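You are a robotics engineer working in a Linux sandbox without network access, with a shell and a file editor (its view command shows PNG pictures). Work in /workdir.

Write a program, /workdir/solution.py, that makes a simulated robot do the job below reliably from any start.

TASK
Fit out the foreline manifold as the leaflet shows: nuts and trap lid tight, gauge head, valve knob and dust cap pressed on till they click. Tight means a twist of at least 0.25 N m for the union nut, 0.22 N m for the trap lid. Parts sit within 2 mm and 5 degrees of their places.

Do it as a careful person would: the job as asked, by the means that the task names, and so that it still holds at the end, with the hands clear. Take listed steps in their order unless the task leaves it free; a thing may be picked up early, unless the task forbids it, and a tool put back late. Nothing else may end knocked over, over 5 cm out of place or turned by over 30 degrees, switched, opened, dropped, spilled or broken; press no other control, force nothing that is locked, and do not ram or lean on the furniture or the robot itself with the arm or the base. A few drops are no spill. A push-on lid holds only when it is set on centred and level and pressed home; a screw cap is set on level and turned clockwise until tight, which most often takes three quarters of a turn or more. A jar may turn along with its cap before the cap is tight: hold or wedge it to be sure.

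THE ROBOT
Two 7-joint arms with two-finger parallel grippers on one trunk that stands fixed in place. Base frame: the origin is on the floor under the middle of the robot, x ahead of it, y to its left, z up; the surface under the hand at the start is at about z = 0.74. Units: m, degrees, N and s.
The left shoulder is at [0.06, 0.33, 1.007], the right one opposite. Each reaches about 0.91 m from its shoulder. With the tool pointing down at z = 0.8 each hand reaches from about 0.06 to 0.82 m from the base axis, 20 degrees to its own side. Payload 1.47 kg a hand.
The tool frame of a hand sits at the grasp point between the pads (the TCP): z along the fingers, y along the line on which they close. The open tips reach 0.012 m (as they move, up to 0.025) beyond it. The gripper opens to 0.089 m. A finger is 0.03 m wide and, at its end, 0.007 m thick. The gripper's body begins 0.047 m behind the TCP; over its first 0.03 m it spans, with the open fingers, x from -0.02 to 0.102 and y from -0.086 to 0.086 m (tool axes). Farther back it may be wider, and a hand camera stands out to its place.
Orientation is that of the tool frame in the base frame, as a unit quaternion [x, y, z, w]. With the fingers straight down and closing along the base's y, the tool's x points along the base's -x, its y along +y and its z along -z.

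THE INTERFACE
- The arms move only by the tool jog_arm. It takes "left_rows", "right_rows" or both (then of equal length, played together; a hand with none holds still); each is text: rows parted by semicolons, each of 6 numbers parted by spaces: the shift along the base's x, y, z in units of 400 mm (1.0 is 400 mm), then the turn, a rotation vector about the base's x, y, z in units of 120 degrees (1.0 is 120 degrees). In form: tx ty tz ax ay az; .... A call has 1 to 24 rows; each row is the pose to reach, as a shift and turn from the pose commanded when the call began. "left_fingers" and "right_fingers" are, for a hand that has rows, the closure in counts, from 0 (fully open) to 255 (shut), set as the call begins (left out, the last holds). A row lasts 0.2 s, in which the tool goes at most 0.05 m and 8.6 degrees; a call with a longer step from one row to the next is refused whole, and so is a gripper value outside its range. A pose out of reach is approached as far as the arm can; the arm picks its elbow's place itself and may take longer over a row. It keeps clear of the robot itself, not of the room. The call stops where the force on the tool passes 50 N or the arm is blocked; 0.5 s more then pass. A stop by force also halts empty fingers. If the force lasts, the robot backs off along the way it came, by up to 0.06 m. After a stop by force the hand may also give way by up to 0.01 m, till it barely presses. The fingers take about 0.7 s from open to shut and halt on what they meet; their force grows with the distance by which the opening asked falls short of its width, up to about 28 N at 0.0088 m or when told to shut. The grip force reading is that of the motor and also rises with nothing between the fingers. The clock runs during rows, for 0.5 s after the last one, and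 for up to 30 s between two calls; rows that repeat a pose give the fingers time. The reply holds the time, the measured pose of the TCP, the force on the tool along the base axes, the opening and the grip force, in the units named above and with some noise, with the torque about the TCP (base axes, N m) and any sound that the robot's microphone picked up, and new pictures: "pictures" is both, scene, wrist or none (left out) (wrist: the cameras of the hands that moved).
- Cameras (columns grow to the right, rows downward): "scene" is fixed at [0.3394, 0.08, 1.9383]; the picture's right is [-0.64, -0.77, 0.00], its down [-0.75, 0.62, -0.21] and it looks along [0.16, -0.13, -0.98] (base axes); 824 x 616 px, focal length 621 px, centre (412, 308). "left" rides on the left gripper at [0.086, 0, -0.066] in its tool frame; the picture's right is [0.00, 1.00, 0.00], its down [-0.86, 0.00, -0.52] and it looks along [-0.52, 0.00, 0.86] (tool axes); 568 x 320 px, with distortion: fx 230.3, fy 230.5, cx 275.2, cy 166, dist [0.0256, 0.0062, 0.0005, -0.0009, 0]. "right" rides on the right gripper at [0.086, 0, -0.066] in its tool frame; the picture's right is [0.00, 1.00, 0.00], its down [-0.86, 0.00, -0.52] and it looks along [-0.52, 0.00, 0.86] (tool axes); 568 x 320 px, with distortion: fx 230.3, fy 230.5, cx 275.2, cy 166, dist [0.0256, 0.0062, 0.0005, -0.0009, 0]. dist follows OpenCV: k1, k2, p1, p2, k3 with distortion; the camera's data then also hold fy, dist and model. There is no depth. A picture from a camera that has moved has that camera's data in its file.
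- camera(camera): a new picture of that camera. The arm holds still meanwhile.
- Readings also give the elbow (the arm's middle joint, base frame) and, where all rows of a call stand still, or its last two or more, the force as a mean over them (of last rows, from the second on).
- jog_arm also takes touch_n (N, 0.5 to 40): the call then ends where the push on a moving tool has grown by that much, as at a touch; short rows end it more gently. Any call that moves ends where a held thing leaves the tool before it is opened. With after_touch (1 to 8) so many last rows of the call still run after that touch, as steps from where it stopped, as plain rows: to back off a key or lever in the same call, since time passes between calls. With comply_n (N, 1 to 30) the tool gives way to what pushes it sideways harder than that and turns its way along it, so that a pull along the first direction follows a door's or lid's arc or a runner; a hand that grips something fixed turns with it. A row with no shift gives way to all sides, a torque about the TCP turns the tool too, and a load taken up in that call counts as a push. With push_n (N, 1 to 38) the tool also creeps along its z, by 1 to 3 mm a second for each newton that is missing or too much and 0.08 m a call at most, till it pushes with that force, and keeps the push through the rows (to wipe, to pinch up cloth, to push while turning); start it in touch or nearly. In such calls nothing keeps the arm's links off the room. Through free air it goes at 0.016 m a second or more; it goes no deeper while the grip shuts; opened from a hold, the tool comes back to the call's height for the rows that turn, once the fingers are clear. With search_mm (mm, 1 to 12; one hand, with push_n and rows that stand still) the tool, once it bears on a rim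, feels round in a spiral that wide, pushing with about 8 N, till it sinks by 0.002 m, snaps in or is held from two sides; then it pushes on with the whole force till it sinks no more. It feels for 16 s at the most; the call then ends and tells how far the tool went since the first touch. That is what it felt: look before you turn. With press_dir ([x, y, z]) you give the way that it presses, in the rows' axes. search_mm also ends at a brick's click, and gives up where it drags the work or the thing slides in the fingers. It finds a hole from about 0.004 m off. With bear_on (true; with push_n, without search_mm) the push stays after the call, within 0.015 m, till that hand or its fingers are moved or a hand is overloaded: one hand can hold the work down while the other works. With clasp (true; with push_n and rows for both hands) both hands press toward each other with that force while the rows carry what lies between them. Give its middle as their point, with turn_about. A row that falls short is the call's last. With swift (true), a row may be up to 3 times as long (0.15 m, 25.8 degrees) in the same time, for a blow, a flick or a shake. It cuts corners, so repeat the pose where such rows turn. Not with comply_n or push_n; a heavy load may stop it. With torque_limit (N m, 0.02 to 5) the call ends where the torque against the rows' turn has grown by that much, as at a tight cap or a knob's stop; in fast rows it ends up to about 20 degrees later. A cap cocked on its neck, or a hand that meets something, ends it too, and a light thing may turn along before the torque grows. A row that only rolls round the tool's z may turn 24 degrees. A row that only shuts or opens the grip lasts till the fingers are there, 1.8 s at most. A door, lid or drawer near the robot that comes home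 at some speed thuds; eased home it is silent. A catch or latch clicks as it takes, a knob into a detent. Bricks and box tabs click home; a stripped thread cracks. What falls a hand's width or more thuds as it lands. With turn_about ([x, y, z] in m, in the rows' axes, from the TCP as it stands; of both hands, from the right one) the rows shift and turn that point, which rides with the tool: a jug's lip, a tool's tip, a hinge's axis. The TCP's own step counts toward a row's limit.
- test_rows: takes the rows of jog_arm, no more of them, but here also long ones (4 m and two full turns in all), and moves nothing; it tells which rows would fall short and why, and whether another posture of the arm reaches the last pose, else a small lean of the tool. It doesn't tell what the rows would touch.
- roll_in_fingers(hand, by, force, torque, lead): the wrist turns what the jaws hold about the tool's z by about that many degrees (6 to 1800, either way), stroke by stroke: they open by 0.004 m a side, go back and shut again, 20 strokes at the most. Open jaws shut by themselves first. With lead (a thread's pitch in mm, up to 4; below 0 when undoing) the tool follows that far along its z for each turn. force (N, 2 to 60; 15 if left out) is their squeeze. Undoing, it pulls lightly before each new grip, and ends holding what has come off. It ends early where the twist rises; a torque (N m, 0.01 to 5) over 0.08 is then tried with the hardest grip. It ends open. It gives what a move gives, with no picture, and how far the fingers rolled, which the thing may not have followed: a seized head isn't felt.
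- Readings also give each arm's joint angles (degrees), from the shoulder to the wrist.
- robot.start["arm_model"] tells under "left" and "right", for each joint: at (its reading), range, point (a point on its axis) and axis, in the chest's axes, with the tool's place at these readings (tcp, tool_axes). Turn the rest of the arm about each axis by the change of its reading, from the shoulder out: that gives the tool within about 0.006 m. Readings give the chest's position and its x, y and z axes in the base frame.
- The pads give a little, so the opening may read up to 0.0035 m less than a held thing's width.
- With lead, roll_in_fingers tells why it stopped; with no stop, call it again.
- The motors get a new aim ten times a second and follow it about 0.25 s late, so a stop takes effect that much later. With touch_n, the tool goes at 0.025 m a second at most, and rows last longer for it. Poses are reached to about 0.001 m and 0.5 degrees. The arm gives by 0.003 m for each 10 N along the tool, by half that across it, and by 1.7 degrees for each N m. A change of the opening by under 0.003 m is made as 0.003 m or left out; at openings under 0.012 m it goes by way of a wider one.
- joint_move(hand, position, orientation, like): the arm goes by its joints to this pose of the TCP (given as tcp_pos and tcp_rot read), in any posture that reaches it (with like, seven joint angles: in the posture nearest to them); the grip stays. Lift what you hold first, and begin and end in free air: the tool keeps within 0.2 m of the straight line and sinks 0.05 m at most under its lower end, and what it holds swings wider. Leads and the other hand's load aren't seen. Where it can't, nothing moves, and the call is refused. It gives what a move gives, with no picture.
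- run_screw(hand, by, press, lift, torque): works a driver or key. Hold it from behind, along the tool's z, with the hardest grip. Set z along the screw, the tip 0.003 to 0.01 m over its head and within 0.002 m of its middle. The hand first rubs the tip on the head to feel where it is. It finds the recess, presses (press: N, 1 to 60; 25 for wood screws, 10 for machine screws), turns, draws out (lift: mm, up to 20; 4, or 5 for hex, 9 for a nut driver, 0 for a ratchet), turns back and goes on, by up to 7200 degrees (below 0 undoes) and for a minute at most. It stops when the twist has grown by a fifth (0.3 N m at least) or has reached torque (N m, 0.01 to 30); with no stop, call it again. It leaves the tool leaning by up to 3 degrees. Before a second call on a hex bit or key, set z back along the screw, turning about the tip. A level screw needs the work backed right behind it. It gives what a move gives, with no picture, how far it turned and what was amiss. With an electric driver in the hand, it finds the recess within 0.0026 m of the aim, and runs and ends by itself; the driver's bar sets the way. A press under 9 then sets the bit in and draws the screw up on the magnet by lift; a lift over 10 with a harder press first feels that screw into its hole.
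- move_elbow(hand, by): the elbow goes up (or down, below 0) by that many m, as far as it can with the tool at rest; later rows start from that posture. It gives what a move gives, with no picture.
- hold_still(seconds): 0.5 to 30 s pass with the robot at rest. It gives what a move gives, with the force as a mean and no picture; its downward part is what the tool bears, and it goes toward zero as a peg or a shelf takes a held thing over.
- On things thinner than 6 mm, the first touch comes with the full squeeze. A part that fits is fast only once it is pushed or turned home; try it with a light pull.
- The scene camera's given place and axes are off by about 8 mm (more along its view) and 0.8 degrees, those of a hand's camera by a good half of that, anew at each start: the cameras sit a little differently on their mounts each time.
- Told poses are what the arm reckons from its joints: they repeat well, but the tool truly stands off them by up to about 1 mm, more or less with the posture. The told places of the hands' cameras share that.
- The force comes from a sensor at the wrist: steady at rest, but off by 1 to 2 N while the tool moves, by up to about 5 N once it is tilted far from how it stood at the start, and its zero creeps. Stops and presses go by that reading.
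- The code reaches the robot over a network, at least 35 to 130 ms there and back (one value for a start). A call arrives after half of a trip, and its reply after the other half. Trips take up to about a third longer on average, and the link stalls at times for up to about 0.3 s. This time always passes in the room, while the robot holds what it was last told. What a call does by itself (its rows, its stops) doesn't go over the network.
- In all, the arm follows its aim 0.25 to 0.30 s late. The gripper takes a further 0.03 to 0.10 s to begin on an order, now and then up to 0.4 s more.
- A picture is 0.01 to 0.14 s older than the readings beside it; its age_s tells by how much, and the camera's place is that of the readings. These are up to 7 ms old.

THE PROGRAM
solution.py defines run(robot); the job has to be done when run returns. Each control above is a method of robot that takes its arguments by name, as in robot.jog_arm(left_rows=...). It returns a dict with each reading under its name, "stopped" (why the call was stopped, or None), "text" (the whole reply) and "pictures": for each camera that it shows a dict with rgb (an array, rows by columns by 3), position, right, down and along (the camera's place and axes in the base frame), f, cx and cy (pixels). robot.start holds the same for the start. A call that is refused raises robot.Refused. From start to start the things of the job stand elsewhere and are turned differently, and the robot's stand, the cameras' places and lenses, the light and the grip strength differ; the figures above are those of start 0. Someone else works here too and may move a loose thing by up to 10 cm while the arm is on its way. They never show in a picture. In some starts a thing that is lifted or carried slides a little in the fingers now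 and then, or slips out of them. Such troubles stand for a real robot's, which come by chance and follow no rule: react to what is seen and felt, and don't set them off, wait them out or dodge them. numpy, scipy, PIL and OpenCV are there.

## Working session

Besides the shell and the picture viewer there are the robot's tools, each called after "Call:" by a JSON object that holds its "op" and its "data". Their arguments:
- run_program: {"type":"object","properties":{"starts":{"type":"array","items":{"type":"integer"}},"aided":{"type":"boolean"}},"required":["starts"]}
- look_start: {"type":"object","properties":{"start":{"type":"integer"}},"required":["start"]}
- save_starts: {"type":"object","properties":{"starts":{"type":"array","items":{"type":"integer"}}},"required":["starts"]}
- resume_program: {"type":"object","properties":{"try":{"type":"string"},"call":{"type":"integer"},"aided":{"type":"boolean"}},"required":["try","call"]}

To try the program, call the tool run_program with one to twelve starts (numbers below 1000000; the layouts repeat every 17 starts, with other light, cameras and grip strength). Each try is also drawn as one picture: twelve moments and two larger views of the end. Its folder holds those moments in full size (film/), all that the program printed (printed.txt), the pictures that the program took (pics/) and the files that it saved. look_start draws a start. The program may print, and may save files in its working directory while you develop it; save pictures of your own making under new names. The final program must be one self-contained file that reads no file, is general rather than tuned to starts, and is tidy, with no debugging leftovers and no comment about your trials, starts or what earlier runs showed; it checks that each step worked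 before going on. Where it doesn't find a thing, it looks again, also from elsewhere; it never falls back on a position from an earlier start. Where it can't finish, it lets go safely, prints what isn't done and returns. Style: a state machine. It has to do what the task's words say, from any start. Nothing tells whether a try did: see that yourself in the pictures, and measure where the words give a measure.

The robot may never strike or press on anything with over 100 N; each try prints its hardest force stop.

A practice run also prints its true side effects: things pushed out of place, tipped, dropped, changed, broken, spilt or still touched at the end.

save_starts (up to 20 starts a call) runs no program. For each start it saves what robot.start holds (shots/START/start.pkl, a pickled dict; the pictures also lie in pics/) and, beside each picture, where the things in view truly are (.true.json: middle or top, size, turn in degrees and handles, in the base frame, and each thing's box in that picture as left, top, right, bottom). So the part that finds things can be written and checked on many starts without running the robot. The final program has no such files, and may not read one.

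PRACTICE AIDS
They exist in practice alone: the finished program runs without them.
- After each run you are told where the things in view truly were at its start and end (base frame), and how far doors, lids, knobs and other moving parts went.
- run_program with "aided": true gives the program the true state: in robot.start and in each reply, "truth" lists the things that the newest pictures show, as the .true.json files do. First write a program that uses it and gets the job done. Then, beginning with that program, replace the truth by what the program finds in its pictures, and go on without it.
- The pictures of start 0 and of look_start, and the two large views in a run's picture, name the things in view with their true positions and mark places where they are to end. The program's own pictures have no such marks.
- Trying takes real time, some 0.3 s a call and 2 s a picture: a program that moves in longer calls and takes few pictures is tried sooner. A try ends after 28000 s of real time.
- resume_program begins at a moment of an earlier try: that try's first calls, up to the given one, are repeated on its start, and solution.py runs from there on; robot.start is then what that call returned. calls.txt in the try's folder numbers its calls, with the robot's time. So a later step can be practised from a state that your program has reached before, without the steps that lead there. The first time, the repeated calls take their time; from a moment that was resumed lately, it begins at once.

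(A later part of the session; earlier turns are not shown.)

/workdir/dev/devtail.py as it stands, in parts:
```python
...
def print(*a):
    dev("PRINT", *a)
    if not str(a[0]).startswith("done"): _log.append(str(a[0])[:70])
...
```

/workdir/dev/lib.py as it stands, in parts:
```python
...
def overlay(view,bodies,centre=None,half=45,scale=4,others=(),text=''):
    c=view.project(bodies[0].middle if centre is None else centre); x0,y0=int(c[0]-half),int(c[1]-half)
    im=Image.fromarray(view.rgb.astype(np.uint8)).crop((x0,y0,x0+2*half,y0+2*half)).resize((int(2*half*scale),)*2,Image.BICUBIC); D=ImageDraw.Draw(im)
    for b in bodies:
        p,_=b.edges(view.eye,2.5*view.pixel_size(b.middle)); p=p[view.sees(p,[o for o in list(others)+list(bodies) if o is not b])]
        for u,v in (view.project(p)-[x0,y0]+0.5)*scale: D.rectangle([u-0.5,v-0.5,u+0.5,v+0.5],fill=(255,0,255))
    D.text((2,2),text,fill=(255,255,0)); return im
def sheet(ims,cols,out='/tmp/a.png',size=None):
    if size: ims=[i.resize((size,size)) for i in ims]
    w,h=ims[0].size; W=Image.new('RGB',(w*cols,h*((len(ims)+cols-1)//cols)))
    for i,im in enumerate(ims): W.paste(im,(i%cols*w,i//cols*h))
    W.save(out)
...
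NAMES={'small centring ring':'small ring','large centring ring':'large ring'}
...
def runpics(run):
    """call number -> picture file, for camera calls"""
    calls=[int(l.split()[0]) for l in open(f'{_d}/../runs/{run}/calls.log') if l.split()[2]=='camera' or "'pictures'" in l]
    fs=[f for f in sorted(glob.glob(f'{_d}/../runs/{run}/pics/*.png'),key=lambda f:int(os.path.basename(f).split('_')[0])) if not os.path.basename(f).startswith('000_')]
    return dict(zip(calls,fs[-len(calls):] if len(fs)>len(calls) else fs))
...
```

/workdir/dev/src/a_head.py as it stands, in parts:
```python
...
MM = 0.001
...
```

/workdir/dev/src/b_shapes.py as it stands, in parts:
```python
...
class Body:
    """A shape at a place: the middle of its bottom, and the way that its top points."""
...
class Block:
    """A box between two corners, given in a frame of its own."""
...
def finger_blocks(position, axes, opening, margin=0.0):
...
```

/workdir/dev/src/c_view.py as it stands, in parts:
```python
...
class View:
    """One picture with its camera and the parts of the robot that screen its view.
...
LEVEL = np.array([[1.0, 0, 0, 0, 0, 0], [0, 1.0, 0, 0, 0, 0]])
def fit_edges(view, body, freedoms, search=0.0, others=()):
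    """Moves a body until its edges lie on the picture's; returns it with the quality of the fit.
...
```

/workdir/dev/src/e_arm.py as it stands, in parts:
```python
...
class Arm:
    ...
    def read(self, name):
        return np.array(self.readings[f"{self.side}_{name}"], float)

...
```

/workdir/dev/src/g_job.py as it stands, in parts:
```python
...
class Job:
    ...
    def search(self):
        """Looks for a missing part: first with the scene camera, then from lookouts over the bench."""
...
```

```bash
cd /workdir/runs; grep -E "SLID|HELD|CHOSE|setback|DOWN" 016_start9/log.txt | sed -n 1,14p | cut -c1-170; head -c 900 016_start9/truth.log; echo; sed -n '90,100p' 016_start9/calls.log | cut -c1-330
```

```text
  82  139.5 CHOSE drying cartridge on the trap port left [0.7102 0.2806 0.74  ] yaw -114 tilt 0 clr 15.9 cost 7.7  
  95  173.2 HELD drying cartridge w 0.0128 x 0.58 y 0.56 0.6
  98  177.3 SLID [[0.01, -0.5], [0.02, 2.26]] shift 1.42 q 0.64 0.64
  98  177.3 PRINT setback: the drying cartridge has slid in the fingers
 103  185.9 DOWN True [0.5312 0.3182 0.7403]
 105  188.7 CHOSE drying cartridge on the trap port left [0.5312 0.3182 0.74  ] yaw -91 tilt 0 clr 18.4 cost 3.8  
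 113  200.1 HELD drying cartridge w 0.0128 x -0.04 y 0.01 0.53
 116  204.0 SLID [[-0.04, -0.58], [-0.04, 2.23]] shift 1.41 q 0.63 0.62
 116  204.0 PRINT setback: the drying cartridge has slid in the fingers
 121  212.7 DOWN True [0.5322 0.3185 0.7407]
 123  215.5 CHOSE drying cartridge on the trap port left [0.5322 0.3185 0.74  ] yaw -91 tilt 0 clr 18.1 cost 3.8  
 131  226.8 HELD drying cartridge w 0.0128 x -0.59 y -0.04 0.55
 134  230.7 SLID [[0.0, -0.21], [-0.07, -0.0]] shift 0.13 q 0.61 0.63
 179  273.2 CHOSE small ring on the gauge port left [ 0.4681 -0.0147  0.74  ] yaw -90 tilt 0 clr 18.2 cost 3.8  
1 [('small centring ring', [0.501, 0.239, 0.745], 0), ('gauge tube', [0.479, -0.087, 0.766], 0), ('small centring ring', [0.467, -0.014, 0.745], 0), ('valve housing', [0.403, 0.092, 0.763], 0), ('small centring ring', [0.388, -0.027, 0.745], 0), ('blanking stopper', [0.399, -0.099, 0.756], 0), ('small centring ring', [0.653, 0.164, 0.745], 0), ('hose nozzle', [0.505, -0.197, 0.765], 0), ('drying cartridge', [0.707, 0.282, 0.763], 0), ('large centring ring', [0.61, 0.362, 0.745], 0), ('union nut', [0.443, 0.403, 0.752], 0), ('union nut', [0.487, 0.125, 0.752], 0), ('union nut', [0.643, 0.048, 0.752], 0), ('union nut', [0.427, 0.317, 0.752], 0), ('gauge head', [0.651, -0.075, 0.758], 0), ('valve knob', [0.419, -0.262, 0.748], 0)]
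2 [('small centring ring', [0.501, 0.239, 0.745], 0), ('gauge tube', [0.479, -0.087, 0.766], 0), ('small centring ring', [0.467, -0.014, 0.745], 0), ('valve housi
90 165.0 jog_arm {'left_rows': 2} [0.7062, 0.2805, 0.8235] [-0.54, 0.841, 0.0, -0.002] [0.2, -0.1, 0.0] [0.01, 0.03, 0.0] 0.0547 [0.5, 43.7, 5.4, 77.8, -4.1, 58.8, -108.0] [0.3, 0.3228, 1.183] 
91 168.0 jog_arm {'touch_n': 4, 'left_rows': 12} [0.7071, 0.2812, 0.7646] [-0.544, 0.839, -0.002, 0.001] [0.1, -0.2, 0.1] [0.03, 0.01, 0.0] 0.0547 [1.8, 48.7, 3.4, 79.4, -3.1, 51.8, -108.1] [0.3139, 0.3189, 1.1609] 
92 169.8 jog_arm {'touch_n': 3, 'left_rows': 6} [0.7073, 0.2813, 0.7623] [-0.542, 0.84, 0.0, 0.001] [0.0, 0.1, 0.6] [0.03, 0.03, -0.01] 0.0547 [1.9, 49.0, 3.4, 79.2, -3.4, 51.7, -108.1] [0.315, 0.3191, 1.16] ["stopped in row 6 (left hand): the force on the tool changed by as much as was asked; the commanded pose now lies on the 
93 171.2 jog_arm {'left_rows': 4} [0.7067, 0.2809, 0.8018] [-0.542, 0.84, -0.001, 0.002] [0.0, 0.0, -0.1] [0.01, -0.01, -0.01] 0.0547 [1.6, 45.2, 3.8, 79.0, -3.4, 55.7, -108.1] [0.3049, 0.3198, 1.1761] 
94 172.4 jog_arm {'left_rows': 1, 'left_fingers': 254} [0.7069, 0.2809, 0.8018] [-0.542, 0.84, 0.001, -0.002] [0.0, -0.1, 0.0] [0.01, -0.02, 0.01] 0.0128 [1.6, 45.6, 3.9, 78.1, -3.3, 56.6, -108.2] [0.3059, 0.32, 1.1739] 
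95 173.2 jog_arm {'pictures': 'wrist', 'left_rows': 1} [0.7069, 0.2809, 0.8018] [-0.542, 0.84, 0.001, -0.002] [0.0, -0.1, 0.0] [0.01, -0.01, 0.0] 0.0128 [1.6, 45.6, 3.9, 78.1, -3.3, 56.6, -108.2] [0.3059, 0.32, 1.1739] 
96 174.7 jog_arm {'left_rows': 4} [0.7068, 0.2802, 0.8849] [-0.542, 0.84, 0.0, 0.001] [0.1, -0.1, -0.4] [0.01, 0.02, -0.01] 0.0128 [1.3, 39.8, 4.6, 74.0, -3.3, 66.2, -108.1] [0.2879, 0.3209, 1.1992] 
97 176.5 jog_arm {'left_rows': 6} [0.5748, 0.1818, 0.8873] [-0.705, 0.709, -0.001, 0.001] [0.2, -0.1, -0.4] [0.02, 0.02, 0.01] 0.0128 [11.9, 17.1, 4.6, 108.8, -1.7, 54.0, -73.0] [0.192, 0.2981, 1.2719] 
98 177.3 jog_arm {'pictures': 'wrist', 'left_rows': 1} [0.575, 0.1816, 0.8869] [-0.705, 0.709, -0.001, 0.001] [0.0, -0.1, -0.5] [0.02, 0.0, 0.01] 0.0128 [11.9, 17.2, 4.6, 108.8, -1.7, 54.0, -73.1] [0.193, 0.298, 1.2721] 
99 179.0 jog_arm {'left_rows': 5} [0.5309, 0.3195, 0.8869] [-0.7, 0.714, 0.001, 0.001] [0.2, -0.1, -0.3] [0.0, 0.01, 0.0] 0.0128 [1.9, 5.8, -0.5, 123.9, -0.1, 50.2, -89.9] [0.1418, 0.3278, 1.2929] 
100 180.0 jog_arm {'left_rows': 2} [0.5314, 0.3186, 0.8638] [-0.696, 0.718, 0.001, 0.001] [0.3, -0.3, -0.4] [0.04, 0.05, 0.0] 0.0128 [1.8, 8.1, -0.4, 125.4, -0.1, 46.5, -90.3] [0.153, 0.3271, 1.2901] 
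```

```bash
cd /workdir/dev; cat > slides.py <<'E'
from lib import *
import ast
def table(run):
    T={}
    for l in open(f'../runs/{run}/truth.log'):
        n,r=l.split(' ',1); T[int(n)]=ast.literal_eval(r)
    return T
def calls(run):
    C={}
    for l in open(f'../runs/{run}/calls.log'):
        m=re.search(r'\} (\[.*?\]) (\[.*?\]) (\[.*?\]) (\[.*?\]) ([0-9.]+)',l)
        if m: C[int(l.split()[0])]=('left' if "'left" in l else 'right',np.array(eval(m[1])),Rotation.from_quat(eval(m[2])).as_matrix(),float(m[5]))
    return C
def local(T,C,n,kind):
    h,p,A,w=C[n]; c=[t for t in T.get(n,[]) if NAMES.get(t[0],t[0])==kind]
    if not c: return None
    t=min(c,key=lambda t:np.linalg.norm(t[1]-p))
    if np.linalg.norm(t[1]-p)>0.07: return None
    return (np.array(t[1])-p)@A*1e3,t[2],w
if __name__=='__main__':
  for run in sys.argv[1:]:
    T,C=table(run),calls(run); print('==',run)
    for l in open(f'../runs/{run}/log.txt'):
        if ' HELD ' in l: n0=int(l.split()[0]); kind=l.split(' HELD ')[1].split(' w ')[0]
        if ' SLID ' in l:
            n=int(l.split()[0]); a,b=local(T,C,n0,kind),local(T,C,n,kind); s=float(l.split('shift')[1].split()[0])
            if a and b:
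                d=b[0]-a[0]
                if s>0.6 or np.abs(d).max()>1.3 or a[1]!=b[1]: print(n,kind[:8],'d',d.round(1),'tilt',a[1],b[1],'w %.4f %.4f'%(a[2],b[2]),l.split('SLID')[1].strip())
            elif s>0.6: print(n,kind[:8],'no truth',l.split('SLID')[1].strip())
E
python slides.py 016_start{0,1,2,3,4,9,10}
```

```text
== 016_start0
127 large ri d [0.4 0.4 0. ] tilt 0 1 w 0.0480 0.0480 [[-0.14, 0.41], [-0.16, 0.38]] shift 0.21 q 0.46 0.47
149 small ri d [-0.5  0.8  0.5] tilt 0 1 w 0.0348 0.0348 [[-0.0, 0.09], [-0.03, -0.2]] shift 0.11 q 0.60 0.60
228 small ri d [1.5 0.4 0.2] tilt 0 1 w 0.0351 0.0351 [[-0.21, -0.2], [-0.26, -0.3]] shift 0.17 q 0.52 0.57
272 small ri d [0.8 0.8 0.8] tilt 0 1 w 0.0348 0.0348 [[-0.1, 0.18], [-0.09, -0.39]] shift 0.22 q 0.57 0.57
327 hose noz d [1.8 1.5 0.9] tilt 0 1 w 0.0237 0.0237 [[0.04, -0.98], [-0.23, -2.22]] shift 1.18 q 0.41 0.43
383 blanking d [1.5 0.7 4.5] tilt 0 0 w 0.0195 0.0195 [[0.32, -3.64], [0.35, -2.39]] shift 2.06 q 0.47 0.30
== 016_start1
96 drying c d [ 1.1 -0.3  3.9] tilt 0 0 w 0.0129 0.0129 [[1.36, -3.01], [1.83, -3.35]] shift 2.13 q 0.51 0.37
268 small ri d [-0.2 -0.1 -0.1] tilt 0 1 w 0.0354 0.0354 [[0.43, 0.52], [0.44, 0.5]] shift 0.30 q 0.49 0.53
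395 gauge tu d [ 0.2 -0.2 -0.1] tilt 0 1 w 0.0241 0.0241 [[-1.45, -0.52], [-2.14, 0.2]] shift 0.27 q 0.36 0.34
447 valve ho d [-0.1  0.1 -0.2] tilt 0 0 w 0.0235 0.0235 [[-0.34, -1.51], [-0.28, -0.34]] shift 0.81 q 0.34 0.36
508 blanking d [ 0.1 -0.1 -0.4] tilt 0 0 w 0.0201 0.0201 [[-1.26, 3.8], [-1.55, 3.48]] shift 2.07 q 0.28 0.24
592 union nu d [0.6 0.1 0.4] tilt 0 0 w 0.0520 0.0520 [[-0.34, 1.19], [-0.4, 0.41]] shift 0.64 q 0.44 0.40
783 union nu d [ 0.5 -0.1  6.4] tilt 0 0 w 0.0503 0.0500 [[-0.13, -2.74], [-0.16, -4.21]] shift 2.24 q 0.49 0.27
855 union nu d [ 0.1 -0.6 -0.7] tilt 0 0 w 0.0517 0.0517 [[-0.13, 1.59], [-0.17, 0.42]] shift 0.90 q 0.28 0.44
967 union nu d [ 0.7 -0.2 -0.3] tilt 180 180 w 0.0520 0.0520 [[0.47, 2.58], [0.46, 2.08]] shift 1.40 q 0.25 0.30
985 union nu d [ 1.1 -0.8 -0.3] tilt 180 179 w 0.0520 0.0520 [[0.46, 2.46], [0.62, 1.94]] shift 1.33 q 0.23 0.29
1003 union nu d [1.  0.3 0.5] tilt 180 179 w 0.0520 0.0520 [[0.09, 1.62], [0.02, 1.23]] shift 0.87 q 0.32 0.26
1021 union nu d [ 0.4  0.  -0.3] tilt 180 180 w 0.0520 0.0520 [[-0.21, 1.66], [-0.38, 1.0]] shift 0.89 q 0.25 0.26
1039 union nu d [ 1.1  0.2 -0. ] tilt 180 180 w 0.0520 0.0520 [[0.21, 1.5], [0.16, 0.84]] shift 0.80 q 0.29 0.28
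1057 union nu d [ 0.  -0.2 -0.7] tilt 180 180 w 0.0520 0.0520 [[-0.69, 1.77], [-0.78, 1.0]] shift 0.96 q 0.23 0.28
1075 union nu d [-0.1  0.1 -0.1] tilt 180 180 w 0.0520 0.0520 [[-0.14, 1.36], [-0.12, 1.0]] shift 0.73 q 0.31 0.28
1138 union nu d [ 0.3  0.3 -0.5] tilt 180 179 w 0.0520 0.0520 [[0.01, 1.66], [0.09, 1.2]] shift 0.89 q 0.31 0.28
== 016_start2
102 drying c d [0.4 0.  0.2] tilt 0 1 w 0.0128 0.0128 [[-0.07, -0.02], [-0.02, -0.01]] shift 0.01 q 0.63 0.60
176 small ri d [-0.8  0.   0.4] tilt 0 1 w 0.0352 0.0352 [[0.14, -0.31], [0.18, -0.4]] shift 0.21 q 0.54 0.52
278 valve ho d [-0.3  0.3 -0.6] tilt 0 1 w 0.0236 0.0236 [[0.21, -0.28], [0.31, 0.25]] shift 0.14 q 0.32 0.34
303 blanking d [ 0.7 -0.3 -0.1] tilt 0 0 w 0.0200 0.0200 [[0.36, -1.5], [0.41, -0.62]] shift 0.80 q 0.25 0.25
321 blanking d [ 0.6  0.1 -0.9] tilt 0 1 w 0.0200 0.0200 [[-2.02, -2.43], [-2.55, -2.64]] shift 1.40 q 0.30 0.19
339 blanking d [-0.6 -0.3 -0.3] tilt 0 1 w 0.0200 0.0200 [[-3.28, -1.35], [-4.2, -0.93]] shift 0.72 q 0.31 0.21
357 blanking d [-0.2 -0.1 -0. ] tilt 0 1 w 0.0200 0.0200 [[-1.18, -2.29], [-1.58, -2.28]] shift 1.20 q 0.31 0.21
375 blanking d [ 0.5 -0.8 -0.5] tilt 0 1 w 0.0196 0.0196 [[0.15, -2.95], [0.26, -2.31]] shift 1.57 q 0.30 0.25
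393 blanking d [-0.4  0.3 -0.7] tilt 0 0 w 0.0196 0.0196 [[-0.37, -3.35], [-0.42, -2.86]] shift 1.78 q 0.31 0.26
432 hose noz d [ 0.   0.1 -0.2] tilt 0 1 w 0.0240 0.0240 [[-0.2, -0.23], [-0.08, -0.06]] shift 0.11 q 0.35 0.43
711 gauge he d [-0.7  0.6  0.4] tilt 0 1 w 0.0396 0.0396 [[-0.13, 0.85], [-0.06, 1.08]] shift 0.55 q 0.42 0.53
== 016_start3
78 drying c d [ 0.5 -0.1  0.3] tilt 0 0 w 0.0128 0.0128 [[0.01, -0.4], [0.01, 2.4]] shift 1.47 q 0.65 0.62
305 blanking d [ 0.6 -0.1 -0.4] tilt 0 1 w 0.0201 0.0201 [[-0.22, -0.46], [-0.26, 0.64]] shift 0.34 q 0.51 0.32
623 union nu d [-0.  -0.3 -0.1] tilt 0 0 w 0.0517 0.0517 [[-0.06, 0.12], [-0.2, 2.03]] shift 1.09 q 0.43 0.49
771 valve kn d [-0.5  0.   0.3] tilt 0 0 w 0.0337 0.0337 [[-0.26, 1.44], [-0.38, 1.55]] shift 0.84 q 0.51 0.35
921 dust cap d [ 0.   0.1 -0.4] tilt 0 1 w 0.0207 0.0207 [[0.03, 0.19], [0.02, 0.05]] shift 0.10 q 0.57 0.68
== 016_start4
69 drying c d [-0.7  0.7  0.6] tilt 0 1 w 0.0128 0.0128 [[-0.33, -0.6], [-0.46, -0.66]] shift 0.39 q 0.49 0.43
290 small ri d [-0.8 -1.2  0.3] tilt 0 1 w 0.0348 0.0348 [[0.03, -0.07], [0.02, -0.24]] shift 0.13 q 0.52 0.57
309 small ri d [-0.6 -0.5  0.7] tilt 0 1 w 0.0344 0.0344 [[-0.05, 0.04], [-0.04, -0.38]] shift 0.20 q 0.58 0.56
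435 gauge tu d [-0.9  0.1  0.2] tilt 0 0 w 0.0236 0.0236 [[-0.57, -5.38], [-0.91, -5.08]] shift 2.68 q 0.33 0.31
455 gauge tu d [-0.6  0.4  0. ] tilt 0 0 w 0.0236 0.0236 [[0.58, -5.33], [0.66, -4.83]] shift 2.67 q 0.32 0.34
475 gauge tu d [-0.4  0.  -0.4] tilt 0 0 w 0.0236 0.0236 [[0.18, -5.34], [0.48, -5.37]] shift 2.70 q 0.35 0.32
495 gauge tu d [ 0.2 -0.2  2. ] tilt 0 0 w 0.0236 0.0236 [[0.29, -4.84], [0.43, -4.87]] shift 2.43 q 0.35 0.31
515 gauge tu d [ 0.6  0.5 -0.5] tilt 0 0 w 0.0236 0.0236 [[-1.2, -0.34], [-2.3, -1.26]] shift 0.63 q 0.37 0.34
557 gauge tu d [ 0.1  0.  -0.3] tilt 0 0 w 0.0236 0.0236 [[-0.21, -5.05], [-0.26, -4.97]] shift 2.52 q 0.33 0.33
577 gauge tu d [0.5 1.  2.9] tilt 0 0 w 0.0236 0.0236 [[-0.71, -5.37], [-1.21, -5.38]] shift 2.71 q 0.33 0.33
597 gauge tu d [-0.3 -0.5  0.1] tilt 0 0 w 0.0236 0.0236 [[-0.53, -4.73], [-0.97, -4.44]] shift 2.37 q 0.33 0.38
== 016_start9
98 drying c d [-0.3 -0.1  0.1] tilt 0 0 w 0.0128 0.0128 [[0.01, -0.5], [0.02, 2.26]] shift 1.42 q 0.64 0.64
116 drying c d [-0.4 -0.   0.9] tilt 0 0 w 0.0128 0.0128 [[-0.04, -0.58], [-0.04, 2.23]] shift 1.41 q 0.63 0.62
191 small ri d [-0.3  0.   0.4] tilt 0 1 w 0.0343 0.0343 [[0.03, 0.18], [-0.0, -0.43]] shift 0.24 q 0.59 0.60
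414 valve ho d [-0.9 -0.8 -0.4] tilt 0 1 w 0.0236 0.0236 [[0.0, -0.15], [-0.05, -0.09]] shift 0.08 q 0.57 0.54
434 blanking d [-0.4 -0.1 -0. ] tilt 0 0 w 0.0201 0.0201 [[0.37, -1.19], [0.46, -0.46]] shift 0.67 q 0.51 0.28
475 gauge tu d [-0.  -0.7  0. ] tilt 0 1 w 0.0236 0.0236 [[-0.09, 0.14], [-0.01, 0.09]] shift 0.08 q 0.47 0.48
496 hose noz d [-0.8 -0.3 -0.4] tilt 0 1 w 0.0240 0.0240 [[-0.17, -0.71], [-0.29, 0.21]] shift 0.36 q 0.38 0.37
692 union nu d [-0.9 -0.1  0.4] tilt 0 1 w 0.0503 0.0503 [[-0.05, 0.25], [-0.08, 0.14]] shift 0.14 q 0.48 0.49
922 valve kn d [0.5 0.3 0.2] tilt 0 0 w 0.0332 0.0332 [[-0.18, 1.62], [-0.21, 1.27]] shift 0.91 q 0.44 0.37
940 valve kn d [0.3 0.6 0.2] tilt 0 0 w 0.0332 0.0332 [[-0.05, 1.4], [-0.08, 1.42]] shift 0.81 q 0.49 0.32
958 valve kn d [-0.   0.6  0.2] tilt 0 0 w 0.0332 0.0332 [[-0.23, 1.51], [-0.24, 1.41]] shift 0.86 q 0.39 0.32
976 valve kn d [0.4 0.3 0.7] tilt 0 1 w 0.0332 0.0332 [[-0.11, 1.41], [-0.09, 1.42]] shift 0.80 q 0.51 0.34
994 valve kn d [-0.4  0.  -0.4] tilt 0 0 w 0.0332 0.0332 [[-0.07, 0.85], [-0.1, 1.21]] shift 0.69 q 0.63 0.37
1012 valve kn d [ 0.6 -0.8 -0.6] tilt 0 0 w 0.0332 0.0332 [[0.08, 0.8], [0.12, 1.14]] shift 0.65 q 0.44 0.48
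1030 valve kn d [-0.   0.1 -0.3] tilt 0 0 w 0.0332 0.0332 [[-0.17, 1.72], [-0.19, 1.49]] shift 0.97 q 0.38 0.37
1048 valve kn d [-0.7  0.4  0.1] tilt 0 0 w 0.0332 0.0332 [[-0.24, 1.48], [-0.24, 1.47]] shift 0.84 q 0.40 0.34
1067 valve kn d [-0.3  0.3 -0.3] tilt 0 0 w 0.0332 0.0332 [[-0.25, 1.83], [-0.24, 1.18]] shift 1.03 q 0.36 0.47
1085 valve kn d [0.1 0.8 0.5] tilt 0 0 w 0.0332 0.0332 [[0.25, 0.93], [0.31, 1.15]] shift 0.65 q 0.56 0.36
1103 valve kn d [-0.7 -0.5  0.4] tilt 0 0 w 0.0332 0.0332 [[-0.18, 1.55], [-0.17, 1.52]] shift 0.88 q 0.48 0.35
== 016_start10
90 drying c d [ 0.1 -0.4  0.2] tilt 1 0 w 0.0129 0.0129 [[-0.08, -0.22], [-0.12, 2.28]] shift 1.38 q 0.57 0.60
108 drying c d [-0.8  0.4  0.8] tilt 0 0 w 0.0129 0.0129 [[-0.1, -0.22], [-0.17, 2.51]] shift 1.51 q 0.58 0.60
313 small ri d [1.9 0.2 0.4] tilt 0 0 w 0.0350 0.0350 [[-0.08, -0.05], [-0.1, 0.19]] shift 0.11 q 0.49 0.55
332 valve ho d [0.9 0.1 5. ] tilt 0 0 w 0.0236 0.0236 [[-0.18, -2.04], [0.06, -2.55]] shift 1.36 q 0.49 0.35
349 valve ho d [ 0.  -0.2 -0.4] tilt 0 1 w 0.0236 0.0236 [[-0.14, -0.02], [-0.3, 0.08]] shift 0.04 q 0.56 0.49
368 blanking d [-0.2 -0.6 -0.4] tilt 0 0 w 0.0198 0.0198 [[-2.22, -1.46], [-2.64, -1.44]] shift 0.79 q 0.35 0.24
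425 hose noz d [-0.6 -0.4  0.8] tilt 0 1 w 0.0236 0.0236 [[0.13, -0.3], [-0.04, 0.16]] shift 0.15 q 0.45 0.39
```

```bash
cd /workdir/dev; cat > drops.py <<'E'
from slides import *
for run in sys.argv[1:]:
    T,C=table(run),calls(run); L=open(f'../runs/{run}/calls.log').read().split('\n')
    for l in open(f'../runs/{run}/log.txt'):
        if ' HELD ' in l: n0=int(l.split()[0]); kind=l.split(' HELD ')[1].split(' w ')[0]
        if 'left the fingers' in l:
            n=int(l.split()[0]); print('==',run,kind,'taken',n0,'lost',n)
            for k in range(n0,n+1):
                row=[x for x in L if x.startswith(f'{k} ')][0]
                print('  ',k,row.split()[1],C[k][1] if k in C else '',C[k][3] if k in C else '',row[row.rfind('] [\'') + 2:][:230] if "] ['" in row else row[row.rfind('] ["') + 2:][:230] if '] ["' in row else '')
            for k in range(n,n+8):
                c=[t for t in T.get(k,[]) if NAMES.get(t[0],t[0])==kind]
                if c: print('   truth',k,c)
E
python drops.py 016_start{1,4,10} | cut -c1-330
```

```text
== 016_start1 drying cartridge taken 111 lost 112
   111 202.5 [0.5906 0.3181 0.8018] 0.0129 
   112 203.9 [0.591  0.3182 0.8857] 0.0 ['stopped in row 4 (left hand): the held thing left the tool; the commanded pose is now the measured one']
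   truth 112 [('drying cartridge', [0.599, 0.322, 0.763], 0)]
   truth 113 [('drying cartridge', [0.599, 0.322, 0.763], 0)]
   truth 114 [('drying cartridge', [0.599, 0.322, 0.763], 0)]
   truth 115 [('drying cartridge', [0.599, 0.322, 0.763], 0)]
   truth 116 [('drying cartridge', [0.599, 0.322, 0.763], 0)]
   truth 117 [('drying cartridge', [0.599, 0.322, 0.763], 0)]
   truth 118 [('drying cartridge', [0.599, 0.322, 0.763], 0)]
   truth 119 [('drying cartridge', [0.599, 0.322, 0.763], 0)]
== 016_start1 union nut taken 607 lost 608
   607 908.6 [0.4406 0.1105 0.7694] 0.052 
   608 910.3 [0.4412 0.1097 0.8861] 0.0 ['stopped in row 4 (right hand): the held thing left the tool; the commanded pose is now the measured one']
   truth 608 [('union nut', [0.436, 0.249, 0.752], 0), ('union nut', [0.752, 0.382, 0.752], 0), ('union nut', [0.365, 0.122, 0.752], 180), ('union nut', [0.339, -0.044, 0.752], 0)]
   truth 609 [('union nut', [0.423, 0.189, 0.752], 0), ('union nut', [0.752, 0.382, 0.752], 0), ('union nut', [0.365, 0.122, 0.752], 180), ('union nut', [0.339, -0.044, 0.752], 0)]
   truth 610 [('union nut', [0.417, 0.16, 0.752], 0), ('union nut', [0.752, 0.382, 0.752], 0), ('union nut', [0.365, 0.122, 0.752], 180), ('union nut', [0.339, -0.044, 0.752], 0)]
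   truth 611 [('union nut', [0.417, 0.16, 0.752], 0), ('union nut', [0.752, 0.382, 0.752], 0), ('union nut', [0.365, 0.122, 0.752], 180), ('union nut', [0.339, -0.044, 0.752], 0)]
   truth 612 [('union nut', [0.417, 0.16, 0.752], 0), ('union nut', [0.752, 0.382, 0.752], 0), ('union nut', [0.365, 0.122, 0.752], 180), ('union nut', [0.339, -0.044, 0.752], 0)]
   truth 613 [('union nut', [0.417, 0.16, 0.752], 0), ('union nut', [0.752, 0.382, 0.752], 0), ('union nut', [0.365, 0.122, 0.752], 180), ('union nut', [0.339, -0.044, 0.752], 0)]
   truth 614 [('union nut', [0.417, 0.16, 0.752], 0), ('union nut', [0.752, 0.382, 0.752], 0), ('union nut', [0.365, 0.122, 0.752], 180), ('union nut', [0.339, -0.044, 0.752], 0)]
   truth 615 [('union nut', [0.417, 0.16, 0.752], 0), ('union nut', [0.752, 0.382, 0.752], 0), ('union nut', [0.365, 0.122, 0.752], 180), ('union nut', [0.339, -0.044, 0.752], 0)]
== 016_start4 gauge tube taken 531 lost 532
   531 797.5 [ 0.5428 -0.1361  0.777 ] 0.0236 
   532 799.1 [ 0.5426 -0.1363  0.8693] 0.0 ['stopped in row 4 (left hand): the held thing left the tool; the commanded pose is now the measured one']
   truth 532 [('gauge tube', [0.503, -0.123, 0.766], 0)]
   truth 533 [('gauge tube', [0.503, -0.123, 0.766], 0)]
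   truth 534 [('gauge tube', [0.503, -0.123, 0.766], 0)]
   truth 535 [('gauge tube', [0.503, -0.123, 0.766], 0)]
   truth 536 [('gauge tube', [0.503, -0.123, 0.766], 0)]
   truth 537 [('gauge tube', [0.503, -0.123, 0.766], 0)]
   truth 538 [('gauge tube', [0.503, -0.123, 0.766], 0)]
   truth 539 [('gauge tube', [0.503, -0.123, 0.766], 0)]
== 016_start10 gauge tube taken 441 lost 442
   441 692.5 [ 0.8851 -0.3225  0.7812] 0.0239 
   442 694.2 [ 0.8851 -0.3224  0.9038] 0.0 ['stopped in row 5 (right hand): the held thing left the tool; the commanded pose is now the measured one']
   truth 442 [('gauge tube', [0.977, -0.304, 0.766], 0)]
   truth 443 [('gauge tube', [0.977, -0.304, 0.766], 0)]
   truth 444 [('gauge tube', [0.977, -0.304, 0.766], 0)]
   truth 445 [('gauge tube', [0.977, -0.304, 0.766], 0)]
   truth 446 [('gauge tube', [0.977, -0.304, 0.766], 0)]
   truth 447 [('gauge tube', [0.977, -0.304, 0.766], 0)]
   truth 448 [('gauge tube', [0.977, -0.304, 0.766], 0)]
   truth 449 [('gauge tube', [0.977, -0.304, 0.766], 0)]
```

```bash
cd /workdir/dev
cat >> lib.py <<'E'
import ast,io
def loadckpt(run,n=None):
    ns=sorted(int(f.split('_')[-1][:-4]) for f in glob.glob(f'{_d}/../runs/{run}/ckpt_*.pkl')); n=ns[-1] if n is None else max([k for k in ns if k<=n] or ns[:1])
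    class U(pickle.Unpickler):
        def persistent_load(s,k): return None if k in('ROBOT','NONE') else globals()[k]
        def find_class(s,m,name): return globals()[name] if name in globals() and isinstance(globals()[name],type) else super().find_class(m,name)
    return U(open(f'{_d}/../runs/{run}/ckpt_{n}.pkl','rb')).load()
def table(run):
    return {int(l.split(' ',1)[0]):ast.literal_eval(l.split(' ',1)[1]) for l in open(f'{_d}/../runs/{run}/truth.log')}
def calls(run):
    C={}
    for l in open(f'{_d}/../runs/{run}/calls.log'):
        m=re.search(r'\} (\[.*?\]) (\[.*?\]) (\[.*?\]) (\[.*?\]) ([0-9.]+)',l)
        if m: C[int(l.split()[0])]=('left' if "'left" in l else 'right',np.array(eval(m[1])),Rotation.from_quat(eval(m[2])).as_matrix(),float(m[5]))
    return C
def armview(run,n,job,C,P=None):
    h,p,A,w=C[n]; arm=[a for a in job.arms if a.side==h][0]; f=(P or runpics(run))[n]
    q=json.load(open(f[:-4]+'.json')); q['rgb']=np.array(Image.open(f).convert('RGB'))
    return View(q,arm.correction,finger_blocks(p,A,w,1.2*MM))
E
cat > mkpairs.py <<'E'
from lib import *
from slides import local
out=[]
for run in sys.argv[1:]:
    T,C,P,job=table(run),calls(run),runpics(run),loadckpt(run)
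    for l in open(f'../runs/{run}/log.txt'):
        if ' LEVEL ' in l: level=float(l.split()[3])
        if ' HELD ' in l: n0=int(l.split()[0]); kind=l.split(' HELD ')[1].split(' w ')[0]
        if ' SLID ' in l:
            n=int(l.split()[0]); a,b=local(T,C,n0,kind),local(T,C,n,kind)
            if a and a[1]>90: continue
            v0,v1=armview(run,n0,job,C,P),armview(run,n,job,C,P); _,p,A,w=C[n0]
            body,q=fit_edges(v0,Body(kind,np.append(p[:2],level)),np.array([[*A[:,0]*2*MM,0,0,0],[*A[:,1]*0.5*MM,0,0,0]]),2*MM)
            load=Body(kind,(body.base-p)@A,body.axis@A); _,p1,A1,_=C[n]
            v0.rgb=v0.rgb.astype(np.uint8); v1.rgb=v1.rgb.astype(np.uint8)
            out.append(dict(run=run,n0=n0,n=n,kind=kind,views=[v0.__dict__,v1.__dict__],poses=[(p,A),(p1,A1)],load=(load.base,load.axis),d=None if not(a and b) else b[0]-a[0]))
for o in out:
    for v in o['views']: v['screens']=[s.__dict__ for s in v['screens']]
pickle.dump(out,open('/tmp/pairs.pkl','wb')); print(len(out))
E
python mkpairs.py 016_start{0,1,2,3,4,9,10}
cat > t7.py <<'E'
from lib import *
D=pickle.load(open('/tmp/pairs.pkl','rb'))
def mk(d):
    v=View.__new__(View); v.__dict__.update(d); v.rgb=v.rgb.astype(np.float32); v.screens=[Block(**s) for s in d['screens']]; return v
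def get(o):
    return [(mk(v),Body(o['kind'],p+A@o['load'][0],A@o['load'][1]),A) for v,(p,A) in zip(o['views'],o['poses'])]
if __name__=='__main__':
    want=[('0',327),('0',383),('1',508),('2',375),('4',455),('4',577),('9',940),('9',98)]; ims=[]
    for s,n in want:
        o=[o for o in D if o['run']=='016_start'+s and o['n']==n][0]
        ims+=[overlay(v,[b],half=62,scale=2.2,text=f'{s} {n}') for v,b,A in get(o)]
    sheet(ims,4)
E
python t7.py
```

```text
141
```

View /tmp/a.png

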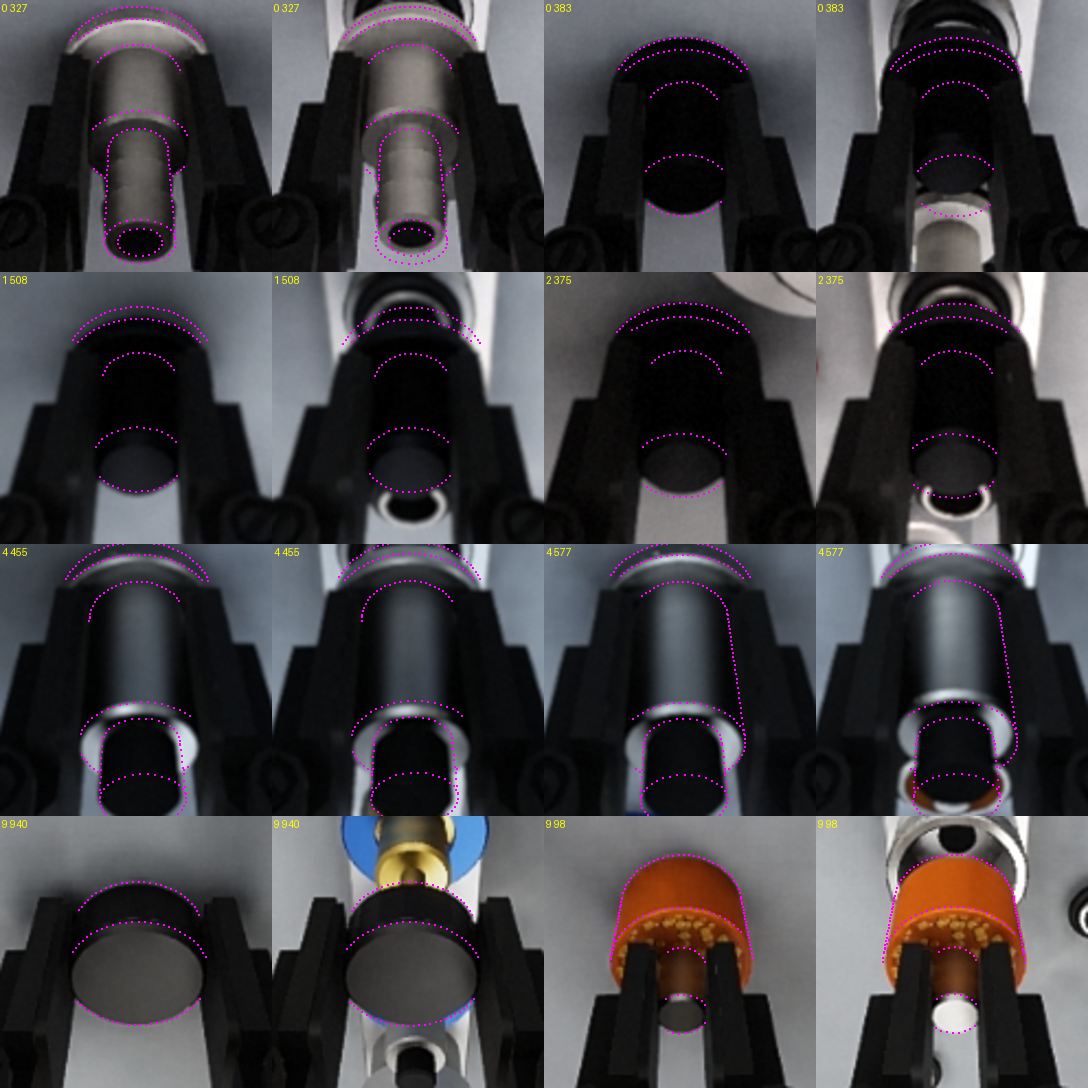

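```bash
cd /workdir/dev; cat > t8.py <<'E'
from lib import *
from slides import local
for run in sys.argv[1:]:
    T,C=table(run),calls(run); held=None
    ev={}
    for l in open(f'../runs/{run}/log.txt'):
        n=int(l.split()[0]) if l.split()[0].isdigit() else None
        if ' HELD ' in l: held=(n,l.split(' HELD ')[1].split(' w ')[0])
        if held and (' SEAT ' in l or ' DOWN ' in l or ' PUSH ' in l or 'left the f' in l):
            n0,kind=held; held=None; a=local(T,C,n0,kind)
            seq=[(k,local(T,C,k,kind)) for k in range(n0,n) if k in C]
            seq=[(k,b[0]-a[0],C[k][1][2]-C[n0][1][2]) for k,b in seq if b and a]
            if seq and max(np.hypot(d[0],d[2]) for k,d,h in seq)>1.75: print(run[4:],kind[:9],' '.join('%d:(%.1f,%.1f|%d)'%(k,d[0],d[2],h*1e3) for k,d,h in seq[1:8]))
E
python t8.py 016_start{0,1,2,3,4,9,10}; grep -B12 "does not go on" ../runs/016_start9/log.txt | grep -E "SEAT|setb" | cut -c1-140;  grep -B12 "does not go on" ../runs/016_start1/log.txt | grep -E "SEAT|setb" | cut -c1-140 | head -24
```

```text
start0 small rin 226:(-0.6,0.7|59) 227:(1.4,0.2|64) 228:(1.5,0.2|64) 229:(1.4,0.5|58) 230:(1.4,1.2|53)
start0 hose nozz 310:(0.3,-0.1|58) 311:(0.7,-1.0|59) 312:(1.0,-0.4|59) 313:(1.6,-1.2|2)
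start0 hose nozz 325:(0.3,-0.2|74) 326:(1.6,0.9|74) 327:(1.8,0.9|74) 328:(1.8,0.3|68) 329:(1.6,1.2|61) 330:(1.6,1.2|61) 331:(1.9,0.9|1)
start0 blanking  380:(0.8,-0.0|123) 381:(1.5,-0.1|122) 382:(1.5,5.1|74) 383:(1.5,4.5|74) 384:(1.7,4.3|69) 385:(1.3,4.6|60) 386:(1.3,4.7|60)
start1 drying ca 94:(1.0,0.7|84) 95:(0.8,4.1|85) 96:(1.1,3.9|84) 97:(1.1,4.2|85) 98:(0.8,3.4|62) 99:(0.9,3.6|62) 100:(0.5,4.1|4)
start1 union nut 781:(-0.6,0.2|116) 782:(0.6,6.6|116) 783:(0.5,6.4|116) 784:(0.4,6.4|117) 785:(-0.3,5.7|61) 786:(-0.4,5.9|61)
start4 gauge tub 492:(0.9,0.1|92) 493:(0.5,2.5|92) 494:(-0.0,2.7|73) 495:(0.2,2.0|74) 496:(0.1,1.8|93) 497:(0.7,2.6|94) 498:(0.8,2.3|61)
start4 gauge tub 574:(-0.0,0.3|101) 575:(0.4,2.2|99) 576:(0.5,2.6|74) 577:(0.5,2.9|74) 578:(0.3,2.4|94) 579:(0.5,2.9|93) 580:(0.4,2.7|61)
start10 small rin 310:(0.9,-0.0|74) 311:(1.6,0.1|74) 312:(1.9,0.2|65) 313:(1.9,0.4|65) 314:(1.5,0.4|58) 315:(1.2,0.6|52)
start10 valve hou 330:(0.6,5.3|75) 331:(1.1,4.9|74) 332:(0.9,5.0|75) 333:(0.5,5.8|69) 334:(0.6,5.7|60) 335:(0.6,4.8|60)
 278  422.1 SEAT small ring [0. 0.] depth -1.0 [0.6 0.  0.4] [0.48 0.17]
 282  426.4 SEAT small ring [0.8 0. ] depth -0.7 [-0.1  0.4  0.4] [0.66 0.4 ]
 286  430.8 SEAT small ring [0.  0.8] depth -0.7 [-0.4 -0.1  0.1] [-0.44  1.2 ]
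 290  435.2 SEAT small ring [-0.8  0. ] depth -0.9 [-0.3  0.3  0.4] [-0.72  0.07]
 294  439.6 SEAT small ring [-0.  -0.8] depth -0.7 [0.2 0.1 0.5] [0.36 0.1 ]
 298  444.1 SEAT small ring [1.5 0. ] depth -0.7 [ 0.  -0.2  0.6] [ 1.76 -0.4 ]
 302  448.5 SEAT small ring [0.8 1.3] depth -0.6 [ 0.  -0.5  0.1] [0.86 0.8 ]
 306  453.0 SEAT small ring [-0.7  1.3] depth -0.7 [-0.2 -0.2  0.3] [-0.52  1.37]
 310  457.4 SEAT small ring [-1.5  0. ] depth -0.9 [-0.1  0.3  0.2] [-1.11 -0.33]
 314  461.9 SEAT small ring [-0.8 -1.3] depth -0.9 [0.5 0.3 0.9] [-0.22 -0.83]
 318  466.6 SEAT small ring [ 0.8 -1.3] depth -1.0 [-0.1  0.4  0.9] [ 1.08 -1.23]
 319  467.4 PRINT setback: the small ring on the pump port does not go on
 523  800.7 SEAT union nut [0. 0.] depth -1.0 [ 1.   2.7 -1. ] [-1.23  2.95]
 527  804.6 SEAT union nut [0.8 0. ] depth 1.0 [-1.3  2.3 -0.3] [-1.32  2.64]
 531  808.6 SEAT union nut [0.  0.8] depth 3.0 [ 1.9 -1.9 -0.8] [ 0.48 -0.6 ]
 535  812.7 SEAT union nut [-0.8  0. ] depth 1.6 [ 0.1 -0.3  1. ] [-0.74  0.2 ]
 539  816.5 SEAT union nut [-0.  -0.8] depth 1.7 [0.2 0.1 0.9] [ 0.32 -0.71]
 543  820.5 SEAT union nut [1.5 0. ] depth 2.0 [-1.2 -0.6  0.3] [ 0.73 -0.59]
 547  824.6 SEAT union nut [0.8 1.3] depth 1.8 [-1.6 -1.7  1.5] [-0.11  1.17]
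 551  828.8 SEAT union nut [-0.7  1.3] depth 2.0 [1.  0.5 0.3] [-0.26  1.18]
 555  832.9 SEAT union nut [-1.5  0. ] depth 1.7 [0.2 0.  0.4] [-0.88  0.19]
 559  837.0 SEAT union nut [-0.8 -1.3] depth 1.7 [0.1 0.1 1.4] [-0.7  -0.76]
 563  840.8 SEAT union nut [ 0.8 -1.3] depth 1.6 [-0.6  0.3  1.1] [ 1.16 -1.42]
 564  841.6 PRINT setback: the union nut on the gauge port does not go on
 676 1037.7 SEAT union nut [0. 0.] depth 9.2 [0.2 0.1 0.1] [ 1.08 -0.16]
 679 1041.1 SEAT union nut [0.8 0. ] depth 8.5 [-0.1  0.   0.1] [2.58 0.91]
 682 1044.3 SEAT union nut [0.  0.8] depth 8.5 [-0.6  0.1  1.3] [0.85 1.18]
 685 1047.4 SEAT union nut [-0.8  0. ] depth 8.5 [0.7 0.3 1.4] [-0.75  0.08]
 688 1050.5 SEAT union nut [-0.  -0.8] depth 8.3 [-0.3 -0.4  0.7] [ 0.55 -1.02]
 691 1053.7 SEAT union nut [1.5 0. ] depth 8.2 [ 0.  -0.4  1.4] [1.95 0.58]
 694 1056.8 SEAT union nut [0.8 1.3] depth 8.1 [ 0.3 -0.1  1.1] [-0.05  1.9 ]
 697 1060.8 SEAT union nut [-0.7  1.3] depth 8.0 [0.  0.1 1.2] [-0.05  1.4 ]
 700 1064.7 SEAT union nut [-1.5  0. ] depth 7.7 [ 0.1 -0.2  1.2] [-1.05  0.2 ]
 703 1068.7 SEAT union nut [-0.8 -1.3] depth 7.5 [-0.7  0.1  1.7] [-0.65 -0.63]
 706 1072.0 SEAT union nut [ 0.8 -1.3] depth 7.2 [0.5 0.  0.2] [ 1.1  -2.24]
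 707 1073.1 PRINT setback: the union nut on the vent port does not go on
 731 1112.5 SEAT union nut [0. 0.] depth 9.3 [ 0.4 -0.1  0.3] [-0.23  0.49]
 734 1115.7 SEAT union nut [0.8 0. ] depth 8.6 [0.1 0.  0.5] [ 1.7  -0.08]
 737 1118.9 SEAT union nut [0.  0.8] depth 8.3 [-0.4 -0.1  0.8] [0.6  1.52]
 740 1122.0 SEAT union nut [-0.8  0. ] depth 8.2 [-0.4  0.5  1.7] [-0.74  1.08]
 743 1125.1 SEAT union nut [-0.  -0.8] depth 8.1 [-0.3 -0.2  1.6] [ 0.   -0.86]
 746 1128.3 SEAT union nut [1.5 0. ] depth 8.1 [0.2 0.1 1.1] [2.41 0.78]
 749 1131.4 SEAT union nut [0.8 1.3] depth 8.2 [-0.1 -0.3  1.4] [1.36 1.79]
 752 1134.6 SEAT union nut [-0.7  1.3] depth 8.0 [ 0.2 -0.2  1.3] [-0.17  1.01]
 755 1137.7 SEAT union nut [-1.5  0. ] depth 8.0 [0.2 0.1 1.3] [-0.46  0.48]
 759 1142.3 SEAT union nut [-0.8 -1.3] depth 1.0 [ 0.6 -0.2  1.2] [-0.96 -0.96]
 763 1146.7 SEAT union nut [ 0.8 -1.3] depth 0.7 [ 0.  -1.   0.9] [ 1.53 -0.96]
 764 1147.6 PRINT setback: the union nut on the vent port does not go on
```

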